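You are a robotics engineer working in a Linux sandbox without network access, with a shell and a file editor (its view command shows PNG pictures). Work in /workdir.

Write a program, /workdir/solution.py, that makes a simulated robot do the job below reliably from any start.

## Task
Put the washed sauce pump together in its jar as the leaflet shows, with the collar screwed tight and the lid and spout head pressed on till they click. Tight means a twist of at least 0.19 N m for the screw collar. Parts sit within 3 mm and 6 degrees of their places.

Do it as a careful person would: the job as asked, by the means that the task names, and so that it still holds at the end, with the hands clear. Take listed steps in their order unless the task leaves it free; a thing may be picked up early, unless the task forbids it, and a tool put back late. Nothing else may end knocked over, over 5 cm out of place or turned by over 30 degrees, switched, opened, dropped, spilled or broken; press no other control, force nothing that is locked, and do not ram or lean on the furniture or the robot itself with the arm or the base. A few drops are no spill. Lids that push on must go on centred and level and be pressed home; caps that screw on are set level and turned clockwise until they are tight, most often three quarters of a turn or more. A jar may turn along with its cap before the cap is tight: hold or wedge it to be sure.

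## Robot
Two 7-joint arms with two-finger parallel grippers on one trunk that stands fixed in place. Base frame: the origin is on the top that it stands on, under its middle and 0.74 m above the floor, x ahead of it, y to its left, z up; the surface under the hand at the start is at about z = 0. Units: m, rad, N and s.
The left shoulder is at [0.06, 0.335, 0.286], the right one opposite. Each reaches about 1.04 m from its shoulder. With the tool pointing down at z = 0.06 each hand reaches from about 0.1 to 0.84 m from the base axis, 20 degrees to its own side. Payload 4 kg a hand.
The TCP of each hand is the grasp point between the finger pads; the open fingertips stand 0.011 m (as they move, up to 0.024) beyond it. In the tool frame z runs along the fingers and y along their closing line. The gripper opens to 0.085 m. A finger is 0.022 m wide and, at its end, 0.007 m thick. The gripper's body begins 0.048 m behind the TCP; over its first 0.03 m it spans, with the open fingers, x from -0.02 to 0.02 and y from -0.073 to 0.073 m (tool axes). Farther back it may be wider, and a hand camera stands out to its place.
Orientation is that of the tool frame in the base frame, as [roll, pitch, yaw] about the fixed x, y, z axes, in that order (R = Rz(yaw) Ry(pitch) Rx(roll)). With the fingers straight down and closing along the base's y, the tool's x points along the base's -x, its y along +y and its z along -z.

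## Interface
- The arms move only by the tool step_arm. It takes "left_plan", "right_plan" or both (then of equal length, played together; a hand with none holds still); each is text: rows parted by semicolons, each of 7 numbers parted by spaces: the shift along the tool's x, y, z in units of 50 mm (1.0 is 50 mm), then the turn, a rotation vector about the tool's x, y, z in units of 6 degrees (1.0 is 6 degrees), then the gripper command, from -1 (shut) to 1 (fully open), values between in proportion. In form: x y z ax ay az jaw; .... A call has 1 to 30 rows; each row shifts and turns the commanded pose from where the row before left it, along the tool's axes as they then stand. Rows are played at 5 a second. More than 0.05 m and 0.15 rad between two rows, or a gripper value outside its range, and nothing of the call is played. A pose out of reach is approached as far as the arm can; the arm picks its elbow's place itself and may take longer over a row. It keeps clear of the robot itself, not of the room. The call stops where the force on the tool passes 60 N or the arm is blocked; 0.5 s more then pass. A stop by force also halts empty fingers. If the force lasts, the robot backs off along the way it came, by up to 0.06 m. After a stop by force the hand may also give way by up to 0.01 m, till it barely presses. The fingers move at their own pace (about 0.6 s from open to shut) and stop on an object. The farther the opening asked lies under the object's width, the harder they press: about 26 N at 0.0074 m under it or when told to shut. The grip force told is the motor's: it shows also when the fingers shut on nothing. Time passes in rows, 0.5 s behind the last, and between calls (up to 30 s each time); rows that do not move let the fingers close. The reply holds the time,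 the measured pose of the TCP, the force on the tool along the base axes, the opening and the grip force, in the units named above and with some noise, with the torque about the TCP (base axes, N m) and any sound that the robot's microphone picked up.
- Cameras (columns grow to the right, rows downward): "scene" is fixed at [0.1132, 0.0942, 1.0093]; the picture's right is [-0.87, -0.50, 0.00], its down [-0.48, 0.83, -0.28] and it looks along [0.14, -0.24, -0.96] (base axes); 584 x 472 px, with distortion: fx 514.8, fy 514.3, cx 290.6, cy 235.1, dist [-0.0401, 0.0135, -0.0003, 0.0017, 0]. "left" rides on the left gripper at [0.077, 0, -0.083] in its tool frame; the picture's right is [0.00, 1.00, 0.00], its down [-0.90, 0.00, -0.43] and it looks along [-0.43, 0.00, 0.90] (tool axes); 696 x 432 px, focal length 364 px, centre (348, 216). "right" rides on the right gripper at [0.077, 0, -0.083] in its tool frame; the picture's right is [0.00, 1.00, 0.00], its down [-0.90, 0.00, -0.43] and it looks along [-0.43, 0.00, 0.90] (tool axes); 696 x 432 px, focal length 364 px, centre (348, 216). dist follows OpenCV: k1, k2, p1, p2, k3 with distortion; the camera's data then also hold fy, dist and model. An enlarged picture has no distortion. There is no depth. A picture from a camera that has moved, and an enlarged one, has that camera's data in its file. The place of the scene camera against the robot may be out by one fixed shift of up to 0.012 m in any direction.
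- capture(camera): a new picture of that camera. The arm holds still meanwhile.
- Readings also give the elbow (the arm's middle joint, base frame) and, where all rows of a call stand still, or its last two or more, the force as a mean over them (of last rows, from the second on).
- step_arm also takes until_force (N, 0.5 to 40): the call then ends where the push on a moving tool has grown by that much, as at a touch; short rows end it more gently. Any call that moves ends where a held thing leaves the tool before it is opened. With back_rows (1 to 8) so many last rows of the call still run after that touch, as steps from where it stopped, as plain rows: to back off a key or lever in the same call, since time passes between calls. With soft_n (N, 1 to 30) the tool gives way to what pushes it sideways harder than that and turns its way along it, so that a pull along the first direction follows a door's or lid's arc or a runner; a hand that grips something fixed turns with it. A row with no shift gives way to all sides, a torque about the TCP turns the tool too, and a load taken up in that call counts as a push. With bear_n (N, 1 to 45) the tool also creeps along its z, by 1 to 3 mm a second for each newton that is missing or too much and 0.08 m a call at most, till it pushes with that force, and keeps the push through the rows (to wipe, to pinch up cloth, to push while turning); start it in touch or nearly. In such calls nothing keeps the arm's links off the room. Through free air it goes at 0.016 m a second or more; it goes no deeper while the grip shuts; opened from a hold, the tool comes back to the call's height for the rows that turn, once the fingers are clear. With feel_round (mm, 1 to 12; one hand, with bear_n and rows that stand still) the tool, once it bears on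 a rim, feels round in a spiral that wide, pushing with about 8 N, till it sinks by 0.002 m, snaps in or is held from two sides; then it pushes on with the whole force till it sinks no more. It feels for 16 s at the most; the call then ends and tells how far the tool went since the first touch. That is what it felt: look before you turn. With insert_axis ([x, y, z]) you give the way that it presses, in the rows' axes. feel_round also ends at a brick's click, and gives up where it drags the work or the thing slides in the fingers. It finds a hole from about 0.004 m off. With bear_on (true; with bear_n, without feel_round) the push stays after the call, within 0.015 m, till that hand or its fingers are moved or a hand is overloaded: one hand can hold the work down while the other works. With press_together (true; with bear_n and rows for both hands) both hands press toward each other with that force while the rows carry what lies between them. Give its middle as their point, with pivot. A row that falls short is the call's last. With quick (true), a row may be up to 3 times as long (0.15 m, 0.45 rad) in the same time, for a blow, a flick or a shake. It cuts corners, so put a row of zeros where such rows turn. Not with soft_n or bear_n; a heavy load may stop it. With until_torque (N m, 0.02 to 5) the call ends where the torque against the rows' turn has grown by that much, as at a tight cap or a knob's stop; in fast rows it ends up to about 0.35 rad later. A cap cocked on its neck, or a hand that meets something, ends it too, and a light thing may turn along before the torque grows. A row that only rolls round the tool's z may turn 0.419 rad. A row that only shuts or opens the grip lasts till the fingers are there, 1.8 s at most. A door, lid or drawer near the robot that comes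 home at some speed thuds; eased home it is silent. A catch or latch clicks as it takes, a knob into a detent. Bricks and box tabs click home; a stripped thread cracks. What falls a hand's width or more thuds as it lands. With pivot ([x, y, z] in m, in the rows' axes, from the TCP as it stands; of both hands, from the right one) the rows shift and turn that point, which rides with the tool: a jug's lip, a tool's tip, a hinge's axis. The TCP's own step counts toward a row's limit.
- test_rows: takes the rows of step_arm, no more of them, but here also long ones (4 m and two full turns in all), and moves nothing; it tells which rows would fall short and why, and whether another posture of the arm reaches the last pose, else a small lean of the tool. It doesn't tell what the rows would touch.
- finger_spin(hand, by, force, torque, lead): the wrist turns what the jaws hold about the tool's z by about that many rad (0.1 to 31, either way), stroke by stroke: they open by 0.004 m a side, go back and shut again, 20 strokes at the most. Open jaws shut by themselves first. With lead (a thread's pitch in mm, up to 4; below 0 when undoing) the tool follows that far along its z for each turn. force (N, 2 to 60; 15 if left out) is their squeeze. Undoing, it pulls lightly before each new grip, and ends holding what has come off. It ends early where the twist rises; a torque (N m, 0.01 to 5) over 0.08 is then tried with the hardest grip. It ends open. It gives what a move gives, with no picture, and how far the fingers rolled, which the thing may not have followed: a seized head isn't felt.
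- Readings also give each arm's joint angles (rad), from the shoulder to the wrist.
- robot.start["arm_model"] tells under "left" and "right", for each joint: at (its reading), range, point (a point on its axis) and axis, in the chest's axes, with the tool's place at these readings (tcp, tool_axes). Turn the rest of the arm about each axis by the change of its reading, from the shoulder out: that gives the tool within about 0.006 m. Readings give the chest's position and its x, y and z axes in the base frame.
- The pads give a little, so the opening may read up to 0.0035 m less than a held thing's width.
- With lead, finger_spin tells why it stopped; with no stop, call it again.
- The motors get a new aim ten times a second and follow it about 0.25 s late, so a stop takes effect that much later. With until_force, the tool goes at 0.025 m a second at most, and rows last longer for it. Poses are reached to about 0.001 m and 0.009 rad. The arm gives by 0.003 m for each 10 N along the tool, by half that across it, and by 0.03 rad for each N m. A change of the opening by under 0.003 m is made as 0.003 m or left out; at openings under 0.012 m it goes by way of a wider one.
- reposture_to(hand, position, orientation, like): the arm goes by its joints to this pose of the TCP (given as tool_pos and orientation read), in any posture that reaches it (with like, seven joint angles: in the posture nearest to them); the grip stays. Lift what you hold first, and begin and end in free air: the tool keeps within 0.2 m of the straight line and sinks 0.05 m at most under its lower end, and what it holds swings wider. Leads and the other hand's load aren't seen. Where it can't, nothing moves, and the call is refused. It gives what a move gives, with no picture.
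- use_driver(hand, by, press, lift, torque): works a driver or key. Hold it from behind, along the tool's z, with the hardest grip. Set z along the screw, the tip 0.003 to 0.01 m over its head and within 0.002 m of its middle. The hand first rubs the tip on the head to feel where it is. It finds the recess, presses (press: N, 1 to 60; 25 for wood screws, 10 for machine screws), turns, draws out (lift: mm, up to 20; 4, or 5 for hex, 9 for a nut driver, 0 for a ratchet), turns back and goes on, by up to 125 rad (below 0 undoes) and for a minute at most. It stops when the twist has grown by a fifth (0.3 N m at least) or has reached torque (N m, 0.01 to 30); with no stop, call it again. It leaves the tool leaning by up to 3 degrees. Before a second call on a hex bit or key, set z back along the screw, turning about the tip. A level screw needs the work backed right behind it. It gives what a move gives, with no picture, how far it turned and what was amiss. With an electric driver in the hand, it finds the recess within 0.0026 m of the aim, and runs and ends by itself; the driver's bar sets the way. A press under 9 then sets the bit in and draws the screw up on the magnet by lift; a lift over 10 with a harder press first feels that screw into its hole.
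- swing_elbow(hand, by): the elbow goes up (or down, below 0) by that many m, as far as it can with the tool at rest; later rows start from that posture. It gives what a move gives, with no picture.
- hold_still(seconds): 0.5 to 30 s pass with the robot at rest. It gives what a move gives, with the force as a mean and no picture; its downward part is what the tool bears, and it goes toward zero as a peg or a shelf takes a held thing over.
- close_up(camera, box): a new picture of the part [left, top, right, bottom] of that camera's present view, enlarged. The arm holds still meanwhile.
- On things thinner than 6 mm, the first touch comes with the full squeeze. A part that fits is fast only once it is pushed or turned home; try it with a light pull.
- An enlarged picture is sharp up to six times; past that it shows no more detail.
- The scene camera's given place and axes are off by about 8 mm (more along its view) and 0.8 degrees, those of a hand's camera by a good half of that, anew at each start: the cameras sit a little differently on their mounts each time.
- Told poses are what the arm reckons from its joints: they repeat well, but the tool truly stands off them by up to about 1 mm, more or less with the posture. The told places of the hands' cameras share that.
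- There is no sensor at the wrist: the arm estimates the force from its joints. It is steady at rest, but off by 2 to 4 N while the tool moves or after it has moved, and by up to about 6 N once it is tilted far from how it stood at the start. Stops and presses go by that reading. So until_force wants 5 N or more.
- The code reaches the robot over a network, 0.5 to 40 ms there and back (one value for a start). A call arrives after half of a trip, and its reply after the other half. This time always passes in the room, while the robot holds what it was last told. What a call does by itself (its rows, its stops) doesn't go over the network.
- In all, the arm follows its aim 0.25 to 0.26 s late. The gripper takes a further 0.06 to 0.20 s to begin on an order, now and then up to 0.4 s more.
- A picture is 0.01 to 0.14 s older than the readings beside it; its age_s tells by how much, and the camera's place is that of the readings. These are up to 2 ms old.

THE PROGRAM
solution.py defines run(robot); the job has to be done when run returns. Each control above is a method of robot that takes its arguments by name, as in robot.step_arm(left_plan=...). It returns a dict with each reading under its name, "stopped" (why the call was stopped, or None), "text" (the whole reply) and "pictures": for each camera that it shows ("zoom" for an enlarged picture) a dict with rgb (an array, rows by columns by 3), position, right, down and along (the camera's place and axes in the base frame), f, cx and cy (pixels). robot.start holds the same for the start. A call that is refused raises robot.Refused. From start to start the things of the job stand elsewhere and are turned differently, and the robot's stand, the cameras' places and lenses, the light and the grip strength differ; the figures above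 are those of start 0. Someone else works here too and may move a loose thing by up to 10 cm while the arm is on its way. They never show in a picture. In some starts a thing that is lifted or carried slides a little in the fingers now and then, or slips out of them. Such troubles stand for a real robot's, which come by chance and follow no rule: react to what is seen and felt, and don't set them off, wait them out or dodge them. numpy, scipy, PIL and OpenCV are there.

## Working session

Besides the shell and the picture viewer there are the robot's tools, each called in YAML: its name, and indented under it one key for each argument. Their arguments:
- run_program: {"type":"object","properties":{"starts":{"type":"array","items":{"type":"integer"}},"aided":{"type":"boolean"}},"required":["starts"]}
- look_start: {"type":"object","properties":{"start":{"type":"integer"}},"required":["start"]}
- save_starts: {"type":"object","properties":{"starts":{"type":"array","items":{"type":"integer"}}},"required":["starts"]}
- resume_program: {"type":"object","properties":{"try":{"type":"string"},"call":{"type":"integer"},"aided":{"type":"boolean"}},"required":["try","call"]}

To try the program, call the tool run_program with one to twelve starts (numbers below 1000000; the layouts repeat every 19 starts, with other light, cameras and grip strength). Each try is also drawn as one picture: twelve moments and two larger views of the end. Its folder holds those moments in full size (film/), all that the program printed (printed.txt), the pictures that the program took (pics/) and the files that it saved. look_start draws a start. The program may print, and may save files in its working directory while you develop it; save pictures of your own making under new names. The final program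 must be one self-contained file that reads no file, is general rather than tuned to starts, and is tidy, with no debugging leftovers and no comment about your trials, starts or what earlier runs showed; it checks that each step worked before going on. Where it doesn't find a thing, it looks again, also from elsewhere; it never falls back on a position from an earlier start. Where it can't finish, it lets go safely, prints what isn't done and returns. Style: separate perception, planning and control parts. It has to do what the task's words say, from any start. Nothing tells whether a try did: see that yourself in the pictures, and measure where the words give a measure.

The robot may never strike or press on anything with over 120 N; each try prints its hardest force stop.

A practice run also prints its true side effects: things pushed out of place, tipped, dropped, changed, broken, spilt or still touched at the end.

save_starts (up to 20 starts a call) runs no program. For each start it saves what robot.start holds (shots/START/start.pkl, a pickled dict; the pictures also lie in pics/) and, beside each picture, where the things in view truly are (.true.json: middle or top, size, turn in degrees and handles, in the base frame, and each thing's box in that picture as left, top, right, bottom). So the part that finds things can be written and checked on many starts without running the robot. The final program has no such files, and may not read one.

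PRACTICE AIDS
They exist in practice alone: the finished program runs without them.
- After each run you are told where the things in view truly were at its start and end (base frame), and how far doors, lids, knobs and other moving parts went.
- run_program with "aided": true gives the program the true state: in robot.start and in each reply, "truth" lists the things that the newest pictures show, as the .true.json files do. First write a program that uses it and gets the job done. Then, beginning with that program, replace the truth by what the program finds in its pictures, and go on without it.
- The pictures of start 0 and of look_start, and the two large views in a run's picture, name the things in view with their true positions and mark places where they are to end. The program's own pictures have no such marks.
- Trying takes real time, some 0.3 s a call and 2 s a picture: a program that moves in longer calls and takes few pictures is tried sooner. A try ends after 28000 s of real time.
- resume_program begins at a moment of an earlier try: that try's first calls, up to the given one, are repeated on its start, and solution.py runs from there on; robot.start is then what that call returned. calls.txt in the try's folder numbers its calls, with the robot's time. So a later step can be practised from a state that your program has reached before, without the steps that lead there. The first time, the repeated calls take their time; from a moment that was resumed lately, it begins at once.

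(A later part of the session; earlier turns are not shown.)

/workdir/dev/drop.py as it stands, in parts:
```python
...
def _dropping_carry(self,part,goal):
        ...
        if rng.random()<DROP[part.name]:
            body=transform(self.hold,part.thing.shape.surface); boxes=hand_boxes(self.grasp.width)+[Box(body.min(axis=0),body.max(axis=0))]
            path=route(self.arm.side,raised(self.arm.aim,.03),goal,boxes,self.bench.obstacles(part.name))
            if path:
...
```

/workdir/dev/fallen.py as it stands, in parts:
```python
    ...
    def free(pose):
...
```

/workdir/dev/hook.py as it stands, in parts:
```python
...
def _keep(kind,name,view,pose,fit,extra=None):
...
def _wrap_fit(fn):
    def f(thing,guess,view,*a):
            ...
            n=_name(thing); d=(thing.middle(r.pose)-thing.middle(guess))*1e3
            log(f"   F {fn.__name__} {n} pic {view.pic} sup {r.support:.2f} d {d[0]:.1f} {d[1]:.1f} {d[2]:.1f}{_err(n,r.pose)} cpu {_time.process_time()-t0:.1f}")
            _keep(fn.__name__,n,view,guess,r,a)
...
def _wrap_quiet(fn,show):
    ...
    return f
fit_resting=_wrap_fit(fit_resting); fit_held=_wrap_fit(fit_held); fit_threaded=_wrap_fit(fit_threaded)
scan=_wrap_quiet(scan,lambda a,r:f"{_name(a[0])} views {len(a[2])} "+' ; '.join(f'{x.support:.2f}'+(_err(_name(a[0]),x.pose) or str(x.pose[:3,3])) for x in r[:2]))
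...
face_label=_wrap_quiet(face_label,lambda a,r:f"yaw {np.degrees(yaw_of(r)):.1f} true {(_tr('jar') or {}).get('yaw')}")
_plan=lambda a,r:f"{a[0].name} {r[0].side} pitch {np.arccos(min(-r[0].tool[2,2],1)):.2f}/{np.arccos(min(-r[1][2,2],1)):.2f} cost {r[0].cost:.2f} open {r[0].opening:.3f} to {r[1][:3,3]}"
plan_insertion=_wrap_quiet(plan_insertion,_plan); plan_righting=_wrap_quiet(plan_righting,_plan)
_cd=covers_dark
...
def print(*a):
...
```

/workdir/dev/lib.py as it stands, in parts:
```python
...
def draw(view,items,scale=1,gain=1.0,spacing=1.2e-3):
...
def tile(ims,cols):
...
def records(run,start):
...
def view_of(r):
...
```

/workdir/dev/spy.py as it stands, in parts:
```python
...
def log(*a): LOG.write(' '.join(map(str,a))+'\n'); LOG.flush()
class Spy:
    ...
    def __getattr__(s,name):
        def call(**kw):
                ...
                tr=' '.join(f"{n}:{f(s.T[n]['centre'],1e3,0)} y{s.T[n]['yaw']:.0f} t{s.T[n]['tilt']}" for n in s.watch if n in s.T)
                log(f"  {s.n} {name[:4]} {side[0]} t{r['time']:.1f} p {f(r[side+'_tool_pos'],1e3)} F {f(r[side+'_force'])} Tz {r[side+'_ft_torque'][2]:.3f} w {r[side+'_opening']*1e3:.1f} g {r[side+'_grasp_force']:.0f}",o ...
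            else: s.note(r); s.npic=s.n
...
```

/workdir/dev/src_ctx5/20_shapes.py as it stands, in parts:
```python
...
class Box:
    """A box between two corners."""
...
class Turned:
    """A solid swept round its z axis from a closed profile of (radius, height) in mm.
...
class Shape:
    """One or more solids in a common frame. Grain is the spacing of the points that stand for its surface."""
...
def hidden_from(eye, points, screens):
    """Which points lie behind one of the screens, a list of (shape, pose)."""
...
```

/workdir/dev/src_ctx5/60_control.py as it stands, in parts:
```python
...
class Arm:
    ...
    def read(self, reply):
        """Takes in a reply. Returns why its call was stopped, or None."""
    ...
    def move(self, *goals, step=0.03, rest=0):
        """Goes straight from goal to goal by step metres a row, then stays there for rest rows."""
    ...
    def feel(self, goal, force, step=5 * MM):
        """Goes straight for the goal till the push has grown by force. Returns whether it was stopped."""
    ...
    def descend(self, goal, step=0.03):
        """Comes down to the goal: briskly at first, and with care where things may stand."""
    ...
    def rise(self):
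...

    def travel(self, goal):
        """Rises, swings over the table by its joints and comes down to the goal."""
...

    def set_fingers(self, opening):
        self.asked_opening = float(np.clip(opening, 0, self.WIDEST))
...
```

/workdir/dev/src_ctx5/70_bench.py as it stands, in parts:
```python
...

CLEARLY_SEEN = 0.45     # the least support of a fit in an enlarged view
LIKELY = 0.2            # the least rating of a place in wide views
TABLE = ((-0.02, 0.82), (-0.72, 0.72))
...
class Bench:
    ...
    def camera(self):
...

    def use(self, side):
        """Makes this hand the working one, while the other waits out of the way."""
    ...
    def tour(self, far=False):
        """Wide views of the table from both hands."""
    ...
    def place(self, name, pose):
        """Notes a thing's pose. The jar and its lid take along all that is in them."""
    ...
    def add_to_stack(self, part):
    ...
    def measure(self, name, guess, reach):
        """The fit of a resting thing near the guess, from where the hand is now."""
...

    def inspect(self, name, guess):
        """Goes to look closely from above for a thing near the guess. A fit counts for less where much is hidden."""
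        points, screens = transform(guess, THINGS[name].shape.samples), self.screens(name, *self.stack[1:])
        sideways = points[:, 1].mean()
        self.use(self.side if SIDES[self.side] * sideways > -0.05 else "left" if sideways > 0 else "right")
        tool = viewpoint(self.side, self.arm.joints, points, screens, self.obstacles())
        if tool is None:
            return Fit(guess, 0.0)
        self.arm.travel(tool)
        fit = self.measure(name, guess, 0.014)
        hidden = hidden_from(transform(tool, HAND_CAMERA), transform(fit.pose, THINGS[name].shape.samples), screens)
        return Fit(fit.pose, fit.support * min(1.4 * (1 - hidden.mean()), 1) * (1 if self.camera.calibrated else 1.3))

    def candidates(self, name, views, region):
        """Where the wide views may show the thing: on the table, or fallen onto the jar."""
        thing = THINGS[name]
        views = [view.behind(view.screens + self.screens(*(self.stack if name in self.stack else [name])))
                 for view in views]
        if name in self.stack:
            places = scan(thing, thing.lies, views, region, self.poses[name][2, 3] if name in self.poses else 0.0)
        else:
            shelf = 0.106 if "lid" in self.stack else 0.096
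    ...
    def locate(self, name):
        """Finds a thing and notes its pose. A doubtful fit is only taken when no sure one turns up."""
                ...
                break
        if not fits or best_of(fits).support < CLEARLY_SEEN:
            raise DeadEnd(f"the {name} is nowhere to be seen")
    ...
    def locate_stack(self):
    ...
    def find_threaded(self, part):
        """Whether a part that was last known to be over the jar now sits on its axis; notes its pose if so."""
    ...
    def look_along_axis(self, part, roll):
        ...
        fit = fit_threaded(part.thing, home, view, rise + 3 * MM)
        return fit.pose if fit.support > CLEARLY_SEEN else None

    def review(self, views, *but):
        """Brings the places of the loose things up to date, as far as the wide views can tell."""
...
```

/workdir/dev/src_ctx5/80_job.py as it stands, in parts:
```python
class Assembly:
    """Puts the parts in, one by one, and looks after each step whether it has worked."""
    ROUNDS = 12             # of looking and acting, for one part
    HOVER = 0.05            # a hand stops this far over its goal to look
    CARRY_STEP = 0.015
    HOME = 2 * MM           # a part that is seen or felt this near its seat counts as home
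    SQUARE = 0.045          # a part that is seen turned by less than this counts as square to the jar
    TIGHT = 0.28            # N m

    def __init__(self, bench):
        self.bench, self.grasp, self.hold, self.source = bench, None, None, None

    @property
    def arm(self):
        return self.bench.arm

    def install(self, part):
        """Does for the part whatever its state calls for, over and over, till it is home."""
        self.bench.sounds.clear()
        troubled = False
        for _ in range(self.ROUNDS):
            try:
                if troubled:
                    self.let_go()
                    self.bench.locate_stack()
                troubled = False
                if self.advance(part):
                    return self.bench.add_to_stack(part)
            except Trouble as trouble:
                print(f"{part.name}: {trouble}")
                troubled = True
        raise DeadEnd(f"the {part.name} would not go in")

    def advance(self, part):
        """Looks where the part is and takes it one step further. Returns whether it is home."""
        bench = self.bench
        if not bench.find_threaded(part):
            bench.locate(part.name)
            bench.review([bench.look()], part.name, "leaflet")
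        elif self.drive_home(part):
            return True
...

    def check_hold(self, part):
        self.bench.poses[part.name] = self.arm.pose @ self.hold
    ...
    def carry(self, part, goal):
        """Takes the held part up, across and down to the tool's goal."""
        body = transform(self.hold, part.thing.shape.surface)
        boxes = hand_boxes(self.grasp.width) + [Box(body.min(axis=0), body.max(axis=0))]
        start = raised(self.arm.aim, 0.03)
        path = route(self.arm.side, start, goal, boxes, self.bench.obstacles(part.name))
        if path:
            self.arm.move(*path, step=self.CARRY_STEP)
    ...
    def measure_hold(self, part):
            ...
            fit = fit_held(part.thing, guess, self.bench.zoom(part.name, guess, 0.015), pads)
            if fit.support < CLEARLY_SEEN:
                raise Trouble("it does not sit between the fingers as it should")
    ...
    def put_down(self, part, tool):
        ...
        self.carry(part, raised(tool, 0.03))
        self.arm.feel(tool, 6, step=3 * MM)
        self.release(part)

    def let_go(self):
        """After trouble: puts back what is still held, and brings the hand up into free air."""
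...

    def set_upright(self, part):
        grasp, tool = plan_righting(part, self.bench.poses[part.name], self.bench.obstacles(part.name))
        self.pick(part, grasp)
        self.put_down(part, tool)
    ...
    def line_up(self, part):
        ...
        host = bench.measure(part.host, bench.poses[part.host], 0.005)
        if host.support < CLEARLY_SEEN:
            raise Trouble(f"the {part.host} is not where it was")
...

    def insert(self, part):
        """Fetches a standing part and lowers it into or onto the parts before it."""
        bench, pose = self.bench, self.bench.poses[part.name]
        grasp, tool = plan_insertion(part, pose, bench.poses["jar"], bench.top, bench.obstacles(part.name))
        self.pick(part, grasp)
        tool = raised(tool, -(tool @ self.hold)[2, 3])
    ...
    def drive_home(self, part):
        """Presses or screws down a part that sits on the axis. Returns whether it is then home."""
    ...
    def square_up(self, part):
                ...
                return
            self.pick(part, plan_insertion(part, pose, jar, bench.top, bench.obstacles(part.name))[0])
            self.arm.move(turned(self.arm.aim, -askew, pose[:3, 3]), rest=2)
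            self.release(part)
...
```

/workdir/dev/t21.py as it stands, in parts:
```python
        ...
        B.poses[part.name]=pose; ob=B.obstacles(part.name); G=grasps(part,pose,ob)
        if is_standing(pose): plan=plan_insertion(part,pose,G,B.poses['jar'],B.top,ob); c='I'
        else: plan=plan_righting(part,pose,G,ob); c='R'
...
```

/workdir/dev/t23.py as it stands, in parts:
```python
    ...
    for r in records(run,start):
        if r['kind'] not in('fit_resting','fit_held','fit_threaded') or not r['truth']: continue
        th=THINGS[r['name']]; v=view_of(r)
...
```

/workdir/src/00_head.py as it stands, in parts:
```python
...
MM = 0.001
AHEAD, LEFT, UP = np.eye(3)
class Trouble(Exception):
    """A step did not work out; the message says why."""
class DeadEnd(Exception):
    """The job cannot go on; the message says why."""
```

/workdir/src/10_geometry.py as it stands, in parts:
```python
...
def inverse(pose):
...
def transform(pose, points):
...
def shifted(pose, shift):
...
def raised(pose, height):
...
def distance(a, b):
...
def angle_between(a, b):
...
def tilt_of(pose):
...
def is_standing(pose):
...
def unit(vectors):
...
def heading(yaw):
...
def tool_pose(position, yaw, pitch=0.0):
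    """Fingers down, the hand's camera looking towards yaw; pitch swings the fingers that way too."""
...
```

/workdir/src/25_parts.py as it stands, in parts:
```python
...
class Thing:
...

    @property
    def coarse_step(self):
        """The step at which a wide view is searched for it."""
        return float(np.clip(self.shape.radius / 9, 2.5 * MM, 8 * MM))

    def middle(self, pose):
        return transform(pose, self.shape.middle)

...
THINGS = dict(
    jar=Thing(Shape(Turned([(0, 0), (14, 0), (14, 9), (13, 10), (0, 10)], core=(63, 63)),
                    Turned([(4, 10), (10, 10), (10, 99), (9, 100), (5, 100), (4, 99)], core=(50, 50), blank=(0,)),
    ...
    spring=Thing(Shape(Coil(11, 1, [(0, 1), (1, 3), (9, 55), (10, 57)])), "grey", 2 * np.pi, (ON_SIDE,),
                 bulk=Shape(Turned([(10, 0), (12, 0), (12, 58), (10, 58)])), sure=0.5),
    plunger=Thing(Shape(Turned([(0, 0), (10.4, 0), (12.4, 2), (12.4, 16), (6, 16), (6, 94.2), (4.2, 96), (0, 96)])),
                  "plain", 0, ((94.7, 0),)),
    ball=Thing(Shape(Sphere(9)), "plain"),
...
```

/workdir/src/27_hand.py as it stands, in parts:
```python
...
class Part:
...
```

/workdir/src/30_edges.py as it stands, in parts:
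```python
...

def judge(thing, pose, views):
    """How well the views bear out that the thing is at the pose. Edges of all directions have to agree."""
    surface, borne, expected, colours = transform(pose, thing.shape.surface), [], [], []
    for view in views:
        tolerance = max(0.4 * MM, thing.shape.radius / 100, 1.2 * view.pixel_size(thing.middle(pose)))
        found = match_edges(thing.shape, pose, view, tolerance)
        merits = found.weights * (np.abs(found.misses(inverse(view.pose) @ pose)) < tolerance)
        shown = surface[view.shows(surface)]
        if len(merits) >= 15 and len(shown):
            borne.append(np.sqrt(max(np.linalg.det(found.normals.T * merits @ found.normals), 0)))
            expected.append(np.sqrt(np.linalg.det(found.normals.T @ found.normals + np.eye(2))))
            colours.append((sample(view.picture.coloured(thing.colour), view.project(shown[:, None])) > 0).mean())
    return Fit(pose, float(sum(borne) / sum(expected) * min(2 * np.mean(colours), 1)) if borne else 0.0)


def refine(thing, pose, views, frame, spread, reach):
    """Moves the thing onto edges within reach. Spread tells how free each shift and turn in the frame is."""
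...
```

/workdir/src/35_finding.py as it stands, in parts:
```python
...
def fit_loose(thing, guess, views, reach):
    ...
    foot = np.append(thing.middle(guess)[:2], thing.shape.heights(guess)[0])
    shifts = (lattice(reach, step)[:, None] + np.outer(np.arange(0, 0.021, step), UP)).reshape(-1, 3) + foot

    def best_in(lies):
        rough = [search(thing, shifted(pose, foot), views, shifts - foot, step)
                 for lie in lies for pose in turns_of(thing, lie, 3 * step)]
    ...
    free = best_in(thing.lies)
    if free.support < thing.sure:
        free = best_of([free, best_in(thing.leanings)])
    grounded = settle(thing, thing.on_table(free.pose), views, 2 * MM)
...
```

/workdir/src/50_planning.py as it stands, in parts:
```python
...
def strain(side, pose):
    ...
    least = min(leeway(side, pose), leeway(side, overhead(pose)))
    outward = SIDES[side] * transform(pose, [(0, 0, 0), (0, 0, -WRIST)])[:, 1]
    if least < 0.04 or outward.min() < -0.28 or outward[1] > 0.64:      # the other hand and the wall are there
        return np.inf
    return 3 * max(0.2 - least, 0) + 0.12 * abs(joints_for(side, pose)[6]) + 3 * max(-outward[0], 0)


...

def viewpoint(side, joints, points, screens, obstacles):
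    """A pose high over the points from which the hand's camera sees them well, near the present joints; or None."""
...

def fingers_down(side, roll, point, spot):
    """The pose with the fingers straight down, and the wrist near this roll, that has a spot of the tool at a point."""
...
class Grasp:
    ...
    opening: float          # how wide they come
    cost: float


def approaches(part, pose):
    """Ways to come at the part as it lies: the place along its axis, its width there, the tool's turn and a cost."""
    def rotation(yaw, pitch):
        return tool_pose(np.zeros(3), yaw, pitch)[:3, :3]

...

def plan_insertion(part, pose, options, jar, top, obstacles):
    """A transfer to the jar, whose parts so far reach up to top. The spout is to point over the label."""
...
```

```bash
cd /workdir && export OMP_NUM_THREADS=1 && cat v/o0.txt; sed -i "s/or not r\['truth'\]: continue/or not r['truth'] or not r['file']: continue/" dev/t23.py; timeout 570 python3 dev/t23.py
```

```text
22 0 ring X [ 0.08  -0.007  0.014] [0.95 0.32 0.  ] jar
154 6 ball X [ 0.297 -0.01   0.009] [0. 0. 1.] jar
444 17 spout SSSRI [0.269 0.363 0.013] [-0.11 -0.99  0.  ] jar
lid {'I': 10} 1.6 3.6
barrel {'RI': 39, 'SRI': 8} 5.3 11.3
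ball {'I': 27, 'X': 1, 'NNI': 1} 2.4 17.8
spring {'RI': 25, 'SRI': 13} 5.3 11.1
plunger {'SRI': 13, 'RI': 25} 5.9 14.8
bush {'RRI': 7, 'RSRI': 1, 'RI': 6, 'SRI': 4} 4.7 7.2
collar {'RI': 11, 'RRI': 4, 'RSRI': 3, 'SRI': 1} 5.1 9.0
ring {'X': 1, 'RI': 13, 'SRI': 4} 3.6 7.5
spout {'SRI': 5, 'RSRI': 6, 'RRI': 3, 'RI': 4, 'SSSRI': 1} 6.6 14.3
ball    held            n   3 sup 0.48 0.48 0.48 (old 0.46 0.52) xy 1.4 low 018:31:202
ball    resting         n  36 sup 0.58 0.61 0.75 (old 0.54 0.76) xy 0.9 low 021:39:237
   FALSE ball threaded  n 4 0.55(0.56)@018:32:181 0.55(0.56)@018:31:182 0.54(0.55)@018:30:398
ball    threaded        n   2 sup 0.49 0.49 0.50 (old 0.50 0.51) xy 1.1 low 018:32:216
barrel  held            n  15 sup 0.65 0.68 0.73 (old 0.68 0.74) xy 0.6 low 018:30:377
barrel  resting         n 104 sup 0.59 0.73 0.82 (old 0.69 0.83) xy 1.3 low 018:30:371
   FALSE barrel resting lying n 23 0.42(0.49)@020:30:184 0.41(0.50)@020:30:199 0.36(0.60)@020:30:241
barrel  resting  lying  n  55 sup 0.55 0.65 0.67 (old 0.63 0.68) xy 0.8 low 021:35:210
barrel  threaded        n  18 sup 0.81 0.82 0.85 (old 0.82 0.86) xy 1.3 low 018:30:345
bush    held            n  20 sup 0.69 0.75 0.78 (old 0.70 0.79) xy 0.5 low 018:32:334
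bush    resting         n  52 sup 0.86 0.86 0.91 (old 0.86 0.92) xy 1.0 low 021:35:546
   FALSE bush resting lying n 13 0.74(0.75)@021:31:659 0.73(0.74)@021:31:643 0.73(0.74)@021:31:691
bush    resting  lying  n  15 sup 0.54 0.65 0.90 (old 0.32 0.47) xy 2.0 low 021:31:550
bush    threaded        n   6 sup 0.68 0.72 0.84 (old 0.77 0.85) xy 1.3 low 020:33:344
collar  held            n   9 sup 0.66 0.67 0.71 (old 0.66 0.71) xy 0.6 low 021:35:590
collar  resting         n  18 sup 0.68 0.71 0.80 (old 0.68 0.80) xy 0.8 low 018:31:925
collar  threaded        n   8 sup 0.55 0.57 0.65 (old 0.55 0.66) xy 0.6 low 018:30:602
   FALSE jar resting  n 4 0.85(0.85)@020:38:35 0.62(0.62)@021:36:9 0.59(0.59)@018:30:8
jar     resting         n  28 sup 0.43 0.52 0.71 (old 0.42 0.75) xy 1.8 low 018:32:9
lid     held            n  14 sup 0.72 0.72 0.75 (old 0.72 0.75) xy 0.5 low 021:36:143
   FALSE lid resting  n 17 0.52(0.52)@020:33:416 0.42(0.43)@020:33:583 0.41(0.43)@020:33:465
lid     resting         n 185 sup 0.68 0.75 0.79 (old 0.69 0.80) xy 0.7 low 021:39:247
lid     threaded        n  17 sup 0.69 0.70 0.75 (old 0.70 0.75) xy 0.5 low 021:37:160
plunger held            n   7 sup 0.56 0.59 0.64 (old 0.58 0.67) xy 0.6 low 018:30:490
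   FALSE plunger resting  n 29 0.28(0.32)@018:31:606 0.28(0.33)@018:31:641 0.28(0.38)@018:31:742
plunger resting         n  46 sup 0.56 0.63 0.74 (old 0.61 0.80) xy 1.0 low 021:35:458
   FALSE plunger resting lying n 7 0.53(0.56)@021:40:638 0.39(0.48)@021:40:641 0.31(0.33)@021:40:675
plunger resting  lying  n   4 sup 0.44 0.45 0.58 (old 0.52 0.69) xy 1.4 low 021:40:669
   FALSE plunger threaded  n 1 0.26(0.31)@018:31:585
plunger threaded        n   6 sup 0.60 0.63 0.67 (old 0.73 0.78) xy 0.7 low 021:35:483
ring    held            n  14 sup 0.72 0.73 0.78 (old 0.73 0.79) xy 0.6 low 021:35:653
   FALSE ring resting  n 5 0.75(0.33)@018:31:1294 0.69(0.36)@018:31:1303 0.41(0.28)@018:31:1309
ring    resting         n  44 sup 0.83 0.85 0.89 (old 0.64 0.89) xy 1.0 low 020:38:449
ring    threaded        n   4 sup 0.83 0.84 0.87 (old 0.84 0.88) xy 1.0 low 018:32:463
spout   held            n   7 sup 0.43 0.55 0.64 (old 0.46 0.65) xy 3.5 low 020:38:493
spout   resting         n  16 sup 0.60 0.62 0.72 (old 0.63 0.73) xy 0.8 low 021:35:681
spout   threaded        n   9 sup 0.58 0.60 0.66 (old 0.63 0.68) xy 1.1 low 021:35:719
   FALSE spring held  n 10 0.53(0.55)@018:31:252 0.53(0.54)@018:31:263 0.53(0.54)@018:31:241
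spring  held            n  12 sup 0.41 0.42 0.48 (old 0.42 0.49) xy 1.9 low 018:31:359
   FALSE spring resting  n 22 0.76(0.76)@021:41:323 0.72(0.74)@018:31:283 0.70(0.71)@021:41:288
spring  resting         n  42 sup 0.54 0.58 0.67 (old 0.54 0.68) xy 1.5 low 018:31:467
   FALSE spring resting lying n 17 0.58(0.60)@021:31:275 0.25(0.24)@021:31:261 0.18(0.21)@021:39:609
spring  resting  lying  n  16 sup 0.12 0.15 0.38 (old 0.19 0.43) xy 3.3 low 021:39:341
spring  threaded        n   2 sup 0.57 0.58 0.62 (old 0.59 0.64) xy 2.2 low 018:32:250
   FALSE spring threaded lying n 1 0.48(0.51)@018:31:549
```

```bash
cd /workdir && export OMP_NUM_THREADS=1 && python3 - <<'E'
p='src/30_edges.py'; s=open(p).read()
a=s.index("def judge("); b=s.index("def refine(")
new='''def judge(thing, pose, views):
    """How well the views bear out that the thing is at the pose."""
    surface, merits, colours = transform(pose, thing.shape.surface), [], []
    for view in views:
        tolerance = max(0.4 * MM, thing.shape.radius / 100, 1.2 * view.pixel_size(thing.middle(pose)))
        found, shown = match_edges(thing.shape, pose, view, tolerance), surface[view.shows(surface)]
        if len(found.points) >= 15 and len(shown):
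            merits.extend(found.weights * (np.abs(found.misses(inverse(view.pose) @ pose)) < tolerance))
            colours.extend(sample(view.picture.coloured(thing.colour), view.project(shown[:, None])) > 0)
    return Fit(pose, float(np.mean(merits) * min(2 * np.mean(colours), 1)) if merits else 0.0)


'''
open(p,'w').write(s[:a]+new+s[b:])
E
cat > dev/t24.py <<'E'
from lib import *
ims=[]
for a in sys.argv[1:]:
    run,start,p1,p2=a.split(':'); recs=records(run,start)
    r1,r2=([r for r in recs if r['pic']==int(p) and r['kind']!='wide'][-1] for p in (p1,p2)); th=THINGS[r1['name']]; V=[view_of(r1),view_of(r2)]
    t0=time.time(); f=fit_loose(th,r1['guess'],V,0.015); c=np.array(r1['truth']['centre'])
    ang=np.degrees(np.arccos(unit(V[0].eye-c)@unit(V[1].eye-c)))
    print(a,r1['name'],f'angle {ang:.0f} sup {f.support:.2f} err',np.round((th.middle(f.pose)-c)*1e3,1),f"tilt {np.degrees(tilt_of(f.pose)):.1f}/{r1['truth']['tilt']} cpu {time.time()-t0:.1f}",[round(judge(th,f.pose,[v]).support,2) for v in V])
    ims+=[cv2.resize(draw(v,[(th.shape,f.pose)],spacing=2e-3),None,fx=.55,fy=.55,interpolation=cv2.INTER_AREA) for v in V]
cv2.imwrite('v/ov.png',tile(ims,4))
E
python3 dev/t24.py 021:39:313:341 021:39:396:451 021:39:461:496 021:31:264:272 021:31:415:534 021:31:627:634 021:40:213:245 021:40:638:669 021:41:260:323 021:37:199:206 021:35:210:217
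```

```text
021:39:313:341 spring angle 22 sup 0.39 err [ 0.2  0.3 -1.2] tilt 89.8/90 cpu 24.9 [0.41, 0.29]
021:39:396:451 spring angle 1 sup 0.43 err [-1.  -0.7 -0.9] tilt 89.9/90 cpu 24.5 [0.39, 0.45]
021:39:461:496 spring angle 22 sup 0.35 err [-1.9  0.1 -4.2] tilt 90.7/90 cpu 24.2 [0.44, 0.26]
021:31:264:272 spring angle 71 sup 0.53 err [ 0.9 -0.8 -0.6] tilt 89.9/90 cpu 1.9 [0.56, 0.49]
021:31:415:534 bush angle 49 sup 0.86 err [-0.1  0.  -0.6] tilt 180.0/180 cpu 1.5 [0.91, 0.82]
021:31:627:634 bush angle 25 sup 0.82 err [-0.3 -0.3 -0.4] tilt 180.0/180 cpu 1.3 [0.76, 0.88]
021:40:213:245 barrel angle 20 sup 0.57 err [-0.6 -0.1  0.7] tilt 87.3/87 cpu 1.5 [0.55, 0.59]
021:40:638:669 plunger angle 22 sup 0.52 err [0.5 0.4 1.7] tilt 95.5/95 cpu 3.4 [0.6, 0.43]
021:41:260:323 spring angle 6 sup 0.72 err [ -1.    2.2 -15. ] tilt 0.0/0 cpu 1.6 [0.68, 0.76]
021:37:199:206 barrel angle 6 sup 0.70 err [ 0.6  0.3 -0. ] tilt 87.8/88 cpu 1.6 [0.69, 0.7]
021:35:210:217 barrel angle 39 sup 0.65 err [-0.8 -0.2 -0.8] tilt 87.6/87 cpu 1.6 [0.62, 0.67]
```

View /workdir/v/ov.png

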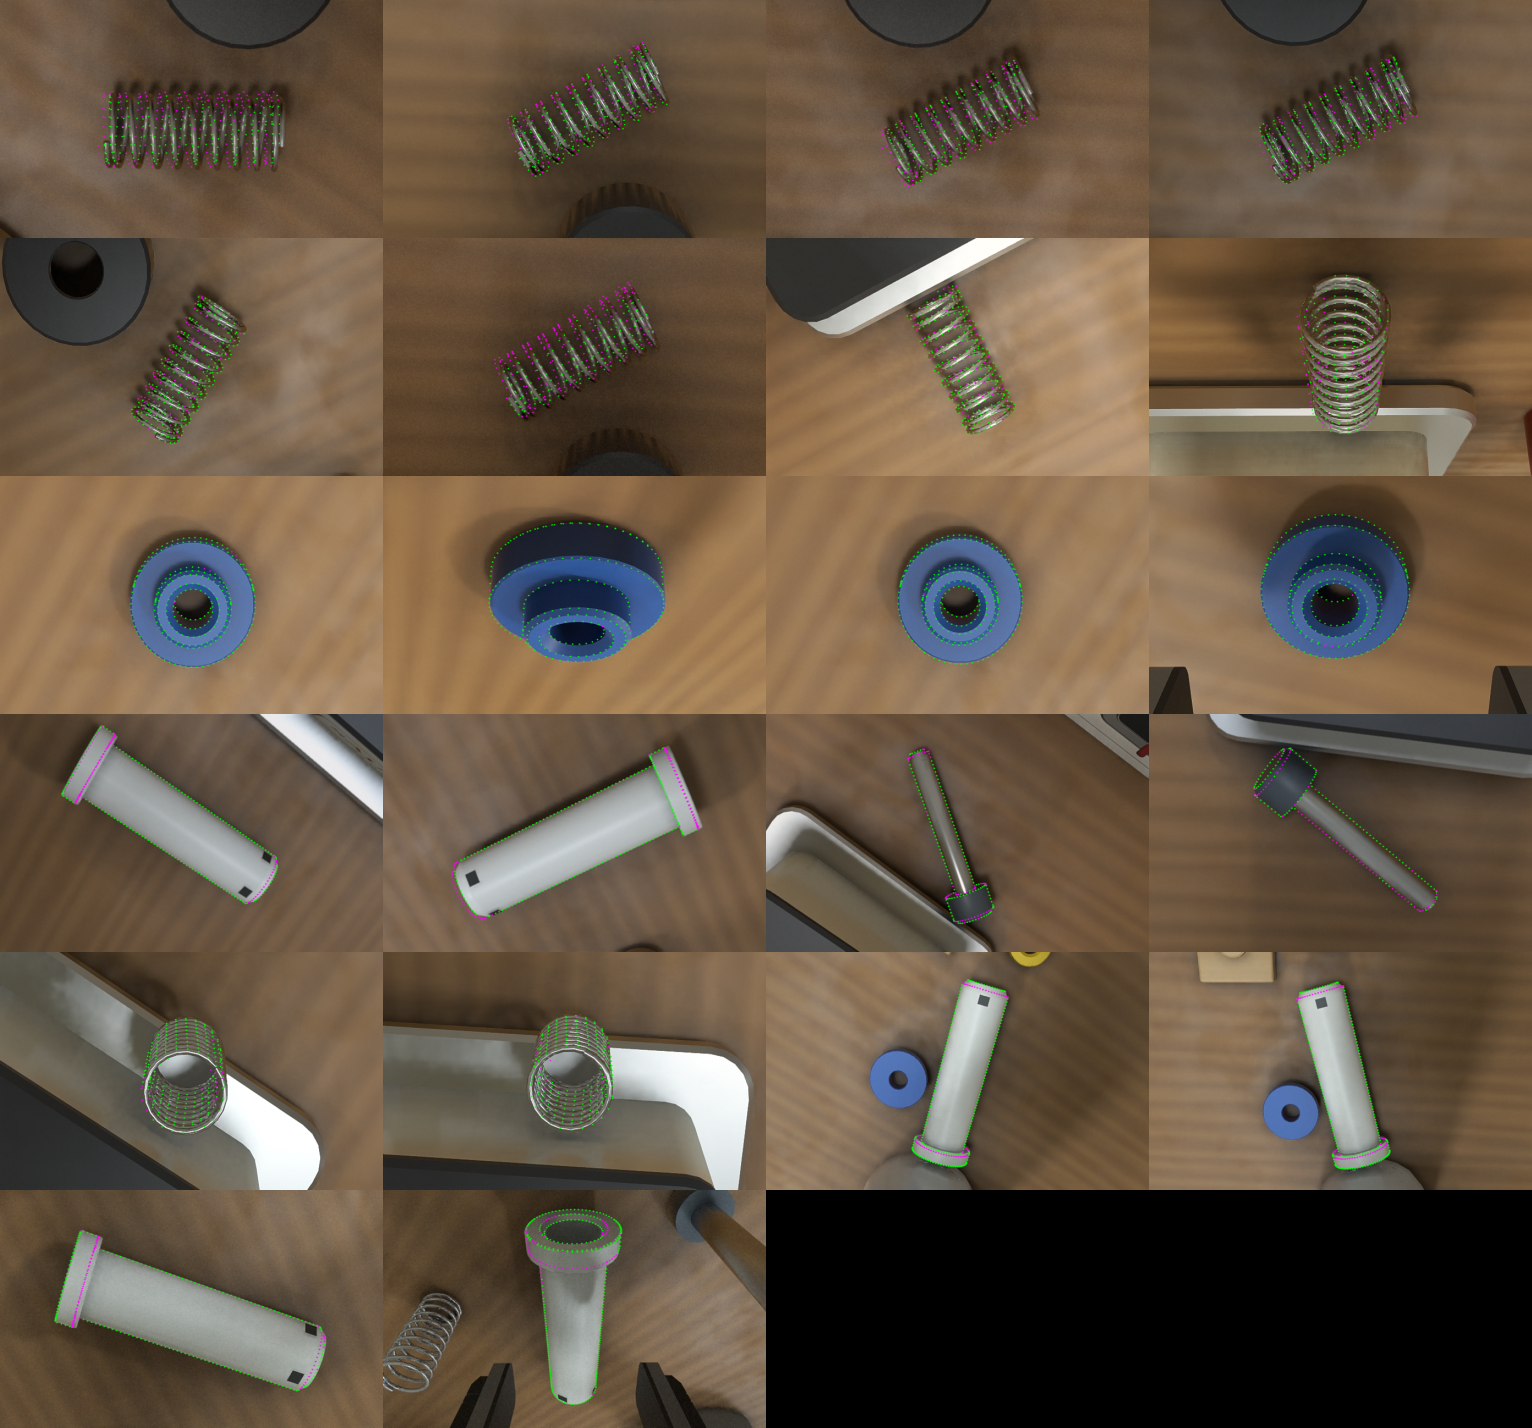

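```bash
cd /workdir && export OMP_NUM_THREADS=1 && python3 - <<'E'
def sub(p,*pairs):
    s=open(p).read()
    for a,b in pairs:
        assert s.count(a)==1,(p,a,s.count(a)); s=s.replace(a,b)
    open(p,'w').write(s)
def between(p,a,b,new):
    s=open(p).read(); i=s.index(a); j=s.index(b,i); open(p,'w').write(s[:i]+new+s[j:])

sub('src/25_parts.py',
 ("bulk=Shape(Turned([(10, 0), (12, 0), (12, 58), (10, 58)])), sure=0.5)","bulk=Shape(Turned([(10, 0), (12, 0), (12, 58), (10, 58)])), sure=0.42)"),
 ('''"plain", 0, ((94.7, 0),)),''','''"plain", 0, ((94.7, 0),), sure=0.55),'''),
 ('''    @property
    def coarse_step''','''    @property
    def credible(self):
        """The least support with which a fit is believed."""
        return 0.75 * self.sure

    @property
    def coarse_step'''))
sub('src/35_finding.py',("    if free.support < thing.sure:\n","    if thing.sure / 4 < free.support < thing.sure:\n"),
 ('''    shifts = (lattice(reach, step)[:, None] + np.outer(np.arange(0, 0.021, step), UP)).reshape(-1, 3) + foot
''','''    shifts = np.vstack([lattice(reach, step) + height * UP for height in np.arange(0, 0.021, step)])
'''),("views, shifts - foot, step)","views, shifts, step)"))
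sub('src/50_planning.py',
 ('''    outward = SIDES[side] * transform(pose, [(0, 0, 0), (0, 0, -WRIST)])[:, 1]
    if least < 0.04 or outward.min() < -0.28 or outward[1] > 0.64:      # the other hand and the wall are there
        return np.inf
    return 3 * max(0.2 - least, 0) + 0.12 * abs(joints_for(side, pose)[6]) + 3 * max(-outward[0], 0)
''','''    tip, wrist = transform(pose, [(0, 0, 0), (0, 0, -WRIST)]) * (1, SIDES[side], 1)
    near_other_hand, near_wall = min(tip[1], wrist[1]) < -0.28, wrist[0] > 0.7 or wrist[1] > 0.64
    if least < 0.04 or near_other_hand or near_wall:
        return np.inf
    return 3 * max(0.2 - least, 0) + 0.12 * abs(joints_for(side, pose)[6]) + 3 * max(-tip[1], 0)
'''),
 ('''    cost: float

''','''    cost: float

    def is_like(self, other):
        return (self.side == other.side and distance(self.tool, other.tool) < 0.012
                and angle_between(self.tool, other.tool) < 0.3)

'''))
between('src/50_planning.py',"def viewpoint(","def fingers_down(",'''def viewpoint(side, joints, points, screens, obstacles, eyes):
    """A pose high over the points from which the hand's camera sees them well, and not as the eyes did; or None."""
    target, hand = points.mean(axis=0), hand_boxes(0.085)

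    def cost(pose):
        if leeway(side, pose) < 0.04 or clearance(pose, hand, obstacles) < 0.025:
            return np.inf
        eye = transform(pose, HAND_CAMERA)
        likeness = sum(max(0.55 - np.linalg.norm(unit(eye - target) - unit(other - target)), 0) for other in eyes)
        return (10 * hidden_from(eye, points, screens).mean() + 8 * likeness + 6 * (1 + pose[2, 2])
                + 0.2 * np.abs(joints_for(side, pose) - joints).max() + min(strain(side, pose), 3))

    poses = [tool_pose(target + (TRAVEL_HEIGHT - target[2]) * (UP - np.tan(pitch) * heading(yaw)), yaw, pitch)
             for yaw in YAWS[::2] for pitch in (0, 0.3, 0.6, -0.6)]
    best = min(poses, key=cost)
    return best if np.isfinite(cost(best)) else None


''')
between('src/60_control.py',"    def travel(self, goal):","    def set_fingers(",'''    def swing(self, goal):
        """Goes to the goal by its joints. Returns False if the robot finds no way there."""
        try:
            stopped = self.read(self.robot.reposture_to(
                hand=self.side, position=goal[:3, 3].tolist(), like=joints_for(self.side, goal).tolist(),
                orientation=Rotation.from_matrix(goal[:3, :3]).as_euler("xyz").tolist()))
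        except self.robot.Refused:
            return False
        self.aim = self.pose if stopped else goal
        if stopped:
            raise Trouble(stopped)
        return True

    def travel(self, goal):
        """Rises, swings over the table, if need be by a detour, and comes down to the goal."""
        self.rise()
        if not (self.swing(overhead(goal)) or self.swing(lookouts(self.side)[1]) and self.swing(overhead(goal))):
            raise Trouble("the arm finds no way there")
        self.descend(goal)

''')
between('src/70_bench.py',"    def inspect(self","    def candidates(",'''    def inspect(self, name, guess):
        """Goes to look closely for a thing near the guess: at a loose one from two sides, at the jar from one.

        The fit counts for less where much of the thing is hidden, and for more while the camera is not yet true.
        """
        thing, screens, views = THINGS[name], self.screens(name, *self.stack[1:]), []
        points = transform(guess, thing.shape.samples)
        sideways = points[:, 1].mean()
        self.use(self.side if SIDES[self.side] * sideways > -0.05 else "left" if sideways > 0 else "right")
        for _ in range(1 if name in self.stack else 2):
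            eyes = [view.eye for view in views]
            tool = viewpoint(self.side, self.arm.joints, points, screens, self.obstacles(), eyes)
            if tool is None:
                return Fit(guess, 0.0)
            self.arm.travel(tool)
            views.append(self.zoom(name, guess, 0.02))
        fit = fit_resting(thing, guess, *views, 0.014) if name in self.stack else fit_loose(thing, guess, views, 0.015)
        hidden = min(hidden_from(view.eye, transform(fit.pose, thing.shape.samples), screens).mean() for view in views)
        return Fit(fit.pose, fit.support * min(1.4 * (1 - hidden), 1) * (1 if self.camera.calibrated else 1.3))

''')
sub('src/70_bench.py',("CLEARLY_SEEN = 0.45     # the least support of a fit in an enlarged view\n",""),
 ("best_of(fits).support < CLEARLY_SEEN","best_of(fits).support < THINGS[name].credible"),
 ("fit.support > CLEARLY_SEEN","fit.support > part.thing.credible"))
between('src/80_job.py',"class Assembly:","    def check_hold(",'''class Assembly:
    """Puts the parts in, one by one, and looks after each step whether it has worked."""
    ROUNDS = 16             # of looking and acting, for one part
    HOVER = 0.05            # a hand stops this far over its goal to look
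    CARRY_STEP = 0.015
    HOME = 2 * MM           # a part that is seen or felt this near its seat counts as home
    SQUARE = 0.045          # a part that is seen turned by less than this counts as square to the jar
    TIGHT = 0.28            # N m

    def __init__(self, bench):
        self.bench, self.tried = bench, []
        self.grasp, self.hold, self.source = None, None, None

    @property
    def arm(self):
        return self.bench.arm

    def install(self, part):
        """Does for the part whatever its state calls for, over and over, till it is home."""
        self.bench.sounds.clear()
        self.tried.clear()
        troubled = False
        for _ in range(self.ROUNDS):
            try:
                if troubled:
                    self.let_go()
                    self.bench.locate_stack()
                troubled = False
                if self.advance(part):
                    return self.bench.add_to_stack(part)
            except Trouble as trouble:
                print(f"{part.name}: {trouble}")
                troubled = True
        raise DeadEnd(f"the {part.name} would not go in")

    def advance(self, part):
        """Looks where the part is and takes it one step further. Returns whether it is home."""
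        bench = self.bench
        if not bench.find_threaded(part):
            bench.locate(part.name)
            bench.review([bench.look()], part.name, "leaflet")
        elif self.drive_home(part):
            return True
        pose, options, obstacles = self.situation(part)
        if is_standing(pose):
            plan, carry_out = plan_insertion(part, pose, options, obstacles, bench.poses["jar"], bench.top), self.insert
        else:
            plan, carry_out = plan_righting(part, pose, options, obstacles), self.rearrange
        if plan:
            carry_out(part, *plan)
        else:
            self.make_room(part)
        return False

    def situation(self, part):
        """The part's pose, the grasps for it that have not been tried yet, and what stands round it."""
        pose, obstacles = self.bench.poses[part.name], self.bench.obstacles(part.name)
        options = grasps(part, pose, obstacles)
        return pose, [grasp for grasp in options if not any(map(grasp.is_like, self.tried))] or options, obstacles

    def make_room(self, part):
        """Shifts a part that cannot be dealt with where it lies, or else a loose one that hems it in."""
        bench = self.bench
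        for mover in (part, *bench.neighbours(part)):
            if mover is not part:
                bench.locate(mover.name)
            plan = plan_shift(mover, *self.situation(mover))
            if plan:
                return self.rearrange(mover, *plan)
        bench.review(bench.tour(), part.name)
        raise Trouble("neither hand can take it where it lies")

    # Taking, carrying and putting down

    def pick(self, part, grasp):
        """Comes down on the part, looks once more that it is still there, and grips it."""
        bench, tool, pose = self.bench, grasp.tool, self.bench.poses[part.name]
        self.tried.append(grasp)
        bench.use(grasp.side)
        self.arm.set_fingers(grasp.opening)
        self.arm.travel(raised(tool, self.HOVER))
        for height in (self.HOVER, 0):
            self.arm.descend(raised(tool, height))
            seen = bench.measure(part.name, pose, 0.008 if height else 0.004)
            if seen.support < part.thing.credible:
                raise Trouble("it is no longer where it was seen")
            shift = (transform(seen.pose, grasp.place * UP) - transform(pose, grasp.place * UP)) * (1, 1, 0)
            tool, pose = shifted(tool, shift), seen.pose if height else shifted(pose, shift)
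            bench.place(part.name, pose)
        self.arm.move(tool, step=2 * MM)
        self.arm.set_fingers(0)
        self.arm.settle()
        self.grasp, self.source, self.hold = grasp, tool, inverse(self.arm.pose) @ pose
        self.check_hold(part)

''')
sub('src/80_job.py',
 ('''        body = transform(self.hold, part.thing.shape.surface)
        boxes = hand_boxes(self.grasp.width) + [Box(body.min(axis=0), body.max(axis=0))]
        start = raised(self.arm.aim, 0.03)
        path = route(self.arm.side, start, goal, boxes, self.bench.obstacles(part.name))
''','''        path = route(self.arm.side, raised(self.arm.aim, 0.03), goal, loaded_hand(self.grasp, self.hold),
                     self.bench.obstacles(part.name))
'''),
 ("            if fit.support < CLEARLY_SEEN:","            if fit.support < part.thing.credible:"),
 ("if host.support < CLEARLY_SEEN:","if host.support < THINGS[part.host].credible:"),
 ('''        self.arm.feel(tool, 6, step=3 * MM)
''','''        spare = lowest_point(tool, hand_boxes(self.grasp.width) + hand_boxes(self.grasp.opening)) - 2 * MM
        self.arm.feel(raised(tool, -np.clip(spare, 0, 6 * MM)), 6, step=2 * MM)
'''),
 ('''    def set_upright(self, part):
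        grasp, tool = plan_righting(part, self.bench.poses[part.name], self.bench.obstacles(part.name))
''','''    def rearrange(self, part, grasp, tool):
'''),
 ('''    def insert(self, part):
        """Fetches a standing part and lowers it into or onto the parts before it."""
        bench, pose = self.bench, self.bench.poses[part.name]
        grasp, tool = plan_insertion(part, pose, bench.poses["jar"], bench.top, bench.obstacles(part.name))
''','''    def insert(self, part, grasp, tool):
        """Fetches a standing part and lowers it into or onto the parts before it."""
        bench = self.bench
'''),
 ('''            self.pick(part, plan_insertion(part, pose, jar, bench.top, bench.obstacles(part.name))[0])
''','''            plan = plan_insertion(part, *self.situation(part), jar, bench.top)
            if not plan:
                break
            self.pick(part, plan[0])
'''))
sub('src/50_planning.py',("def plan_insertion(part, pose, options, jar, top, obstacles):","def plan_insertion(part, pose, options, obstacles, jar, top):"))
sub('src/70_bench.py',('''    def use(self, side):''','''    def neighbours(self, part):
        """The loose parts that lie next to this one, the nearest first."""
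        body = cKDTree(transform(self.poses[part.name], part.thing.shape.surface))
        gaps = [(body.query(transform(self.poses[other.name], other.thing.shape.samples))[0].min(), other)
                for other in PARTS if other.name in self.poses and other.name not in (part.name, *self.stack)]
        return [other for gap, other in sorted(gaps, key=lambda pair: pair[0]) if gap < 0.04]

    def use(self, side):'''))
# dev hooks
sub('dev/hook.py',
 ('''_plan=lambda a,r:f"{a[0].name} {r[0].side}''','''_plan=lambda a,r:f"{a[0].name} NONE of {len(a[2])}" if r is None else f"{a[0].name} {r[0].side}'''),
 ("plan_righting=_wrap_quiet(plan_righting,_plan)","plan_righting=_wrap_quiet(plan_righting,_plan); plan_shift=_wrap_quiet(plan_shift,_plan)"),
 ('''            log(f"   F {fn.__name__} {n} pic {view.pic} sup''','''            views=view if isinstance(view,list) else [view]; view=views[-1]
            for v in views[:-1]: _keep('first',n,v,guess,r,a)
            log(f"   F {fn.__name__} {n} pic {view.pic} sup'''),
 ("fit_held=_wrap_fit(fit_held);","fit_held=_wrap_fit(fit_held); fit_loose=_wrap_fit(fit_loose);"))
sub('dev/spy.py',('''g {r[side+'_grasp_force']:.0f}",''','''g {r[side+'_grasp_force']:.0f}"+(f" ELBOW {r[side+'_joint angles'][2]:.2f} roll {r[side+'_joint angles'][6]:.2f}" if abs(r[side+'_joint angles'][2])>0.4 else ''),'''))
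sub('dev/drop.py',('''            body=transform(self.hold,part.thing.shape.surface); boxes=hand_boxes(self.grasp.width)+[Box(body.min(axis=0),body.max(axis=0))]
''','''            boxes=loaded_hand(self.grasp,self.hold)
'''))
s=open('dev/t21.py').read().replace("G,B.poses['jar'],B.top,ob)","G,ob,B.poses['jar'],B.top)"); open('dev/t21.py','w').write(s)
E
grep -n CLEARLY src/*; python3 dev/build.py dev/spy.py dev/hook.py dev/drop.py
```

```text
2064 lines
```

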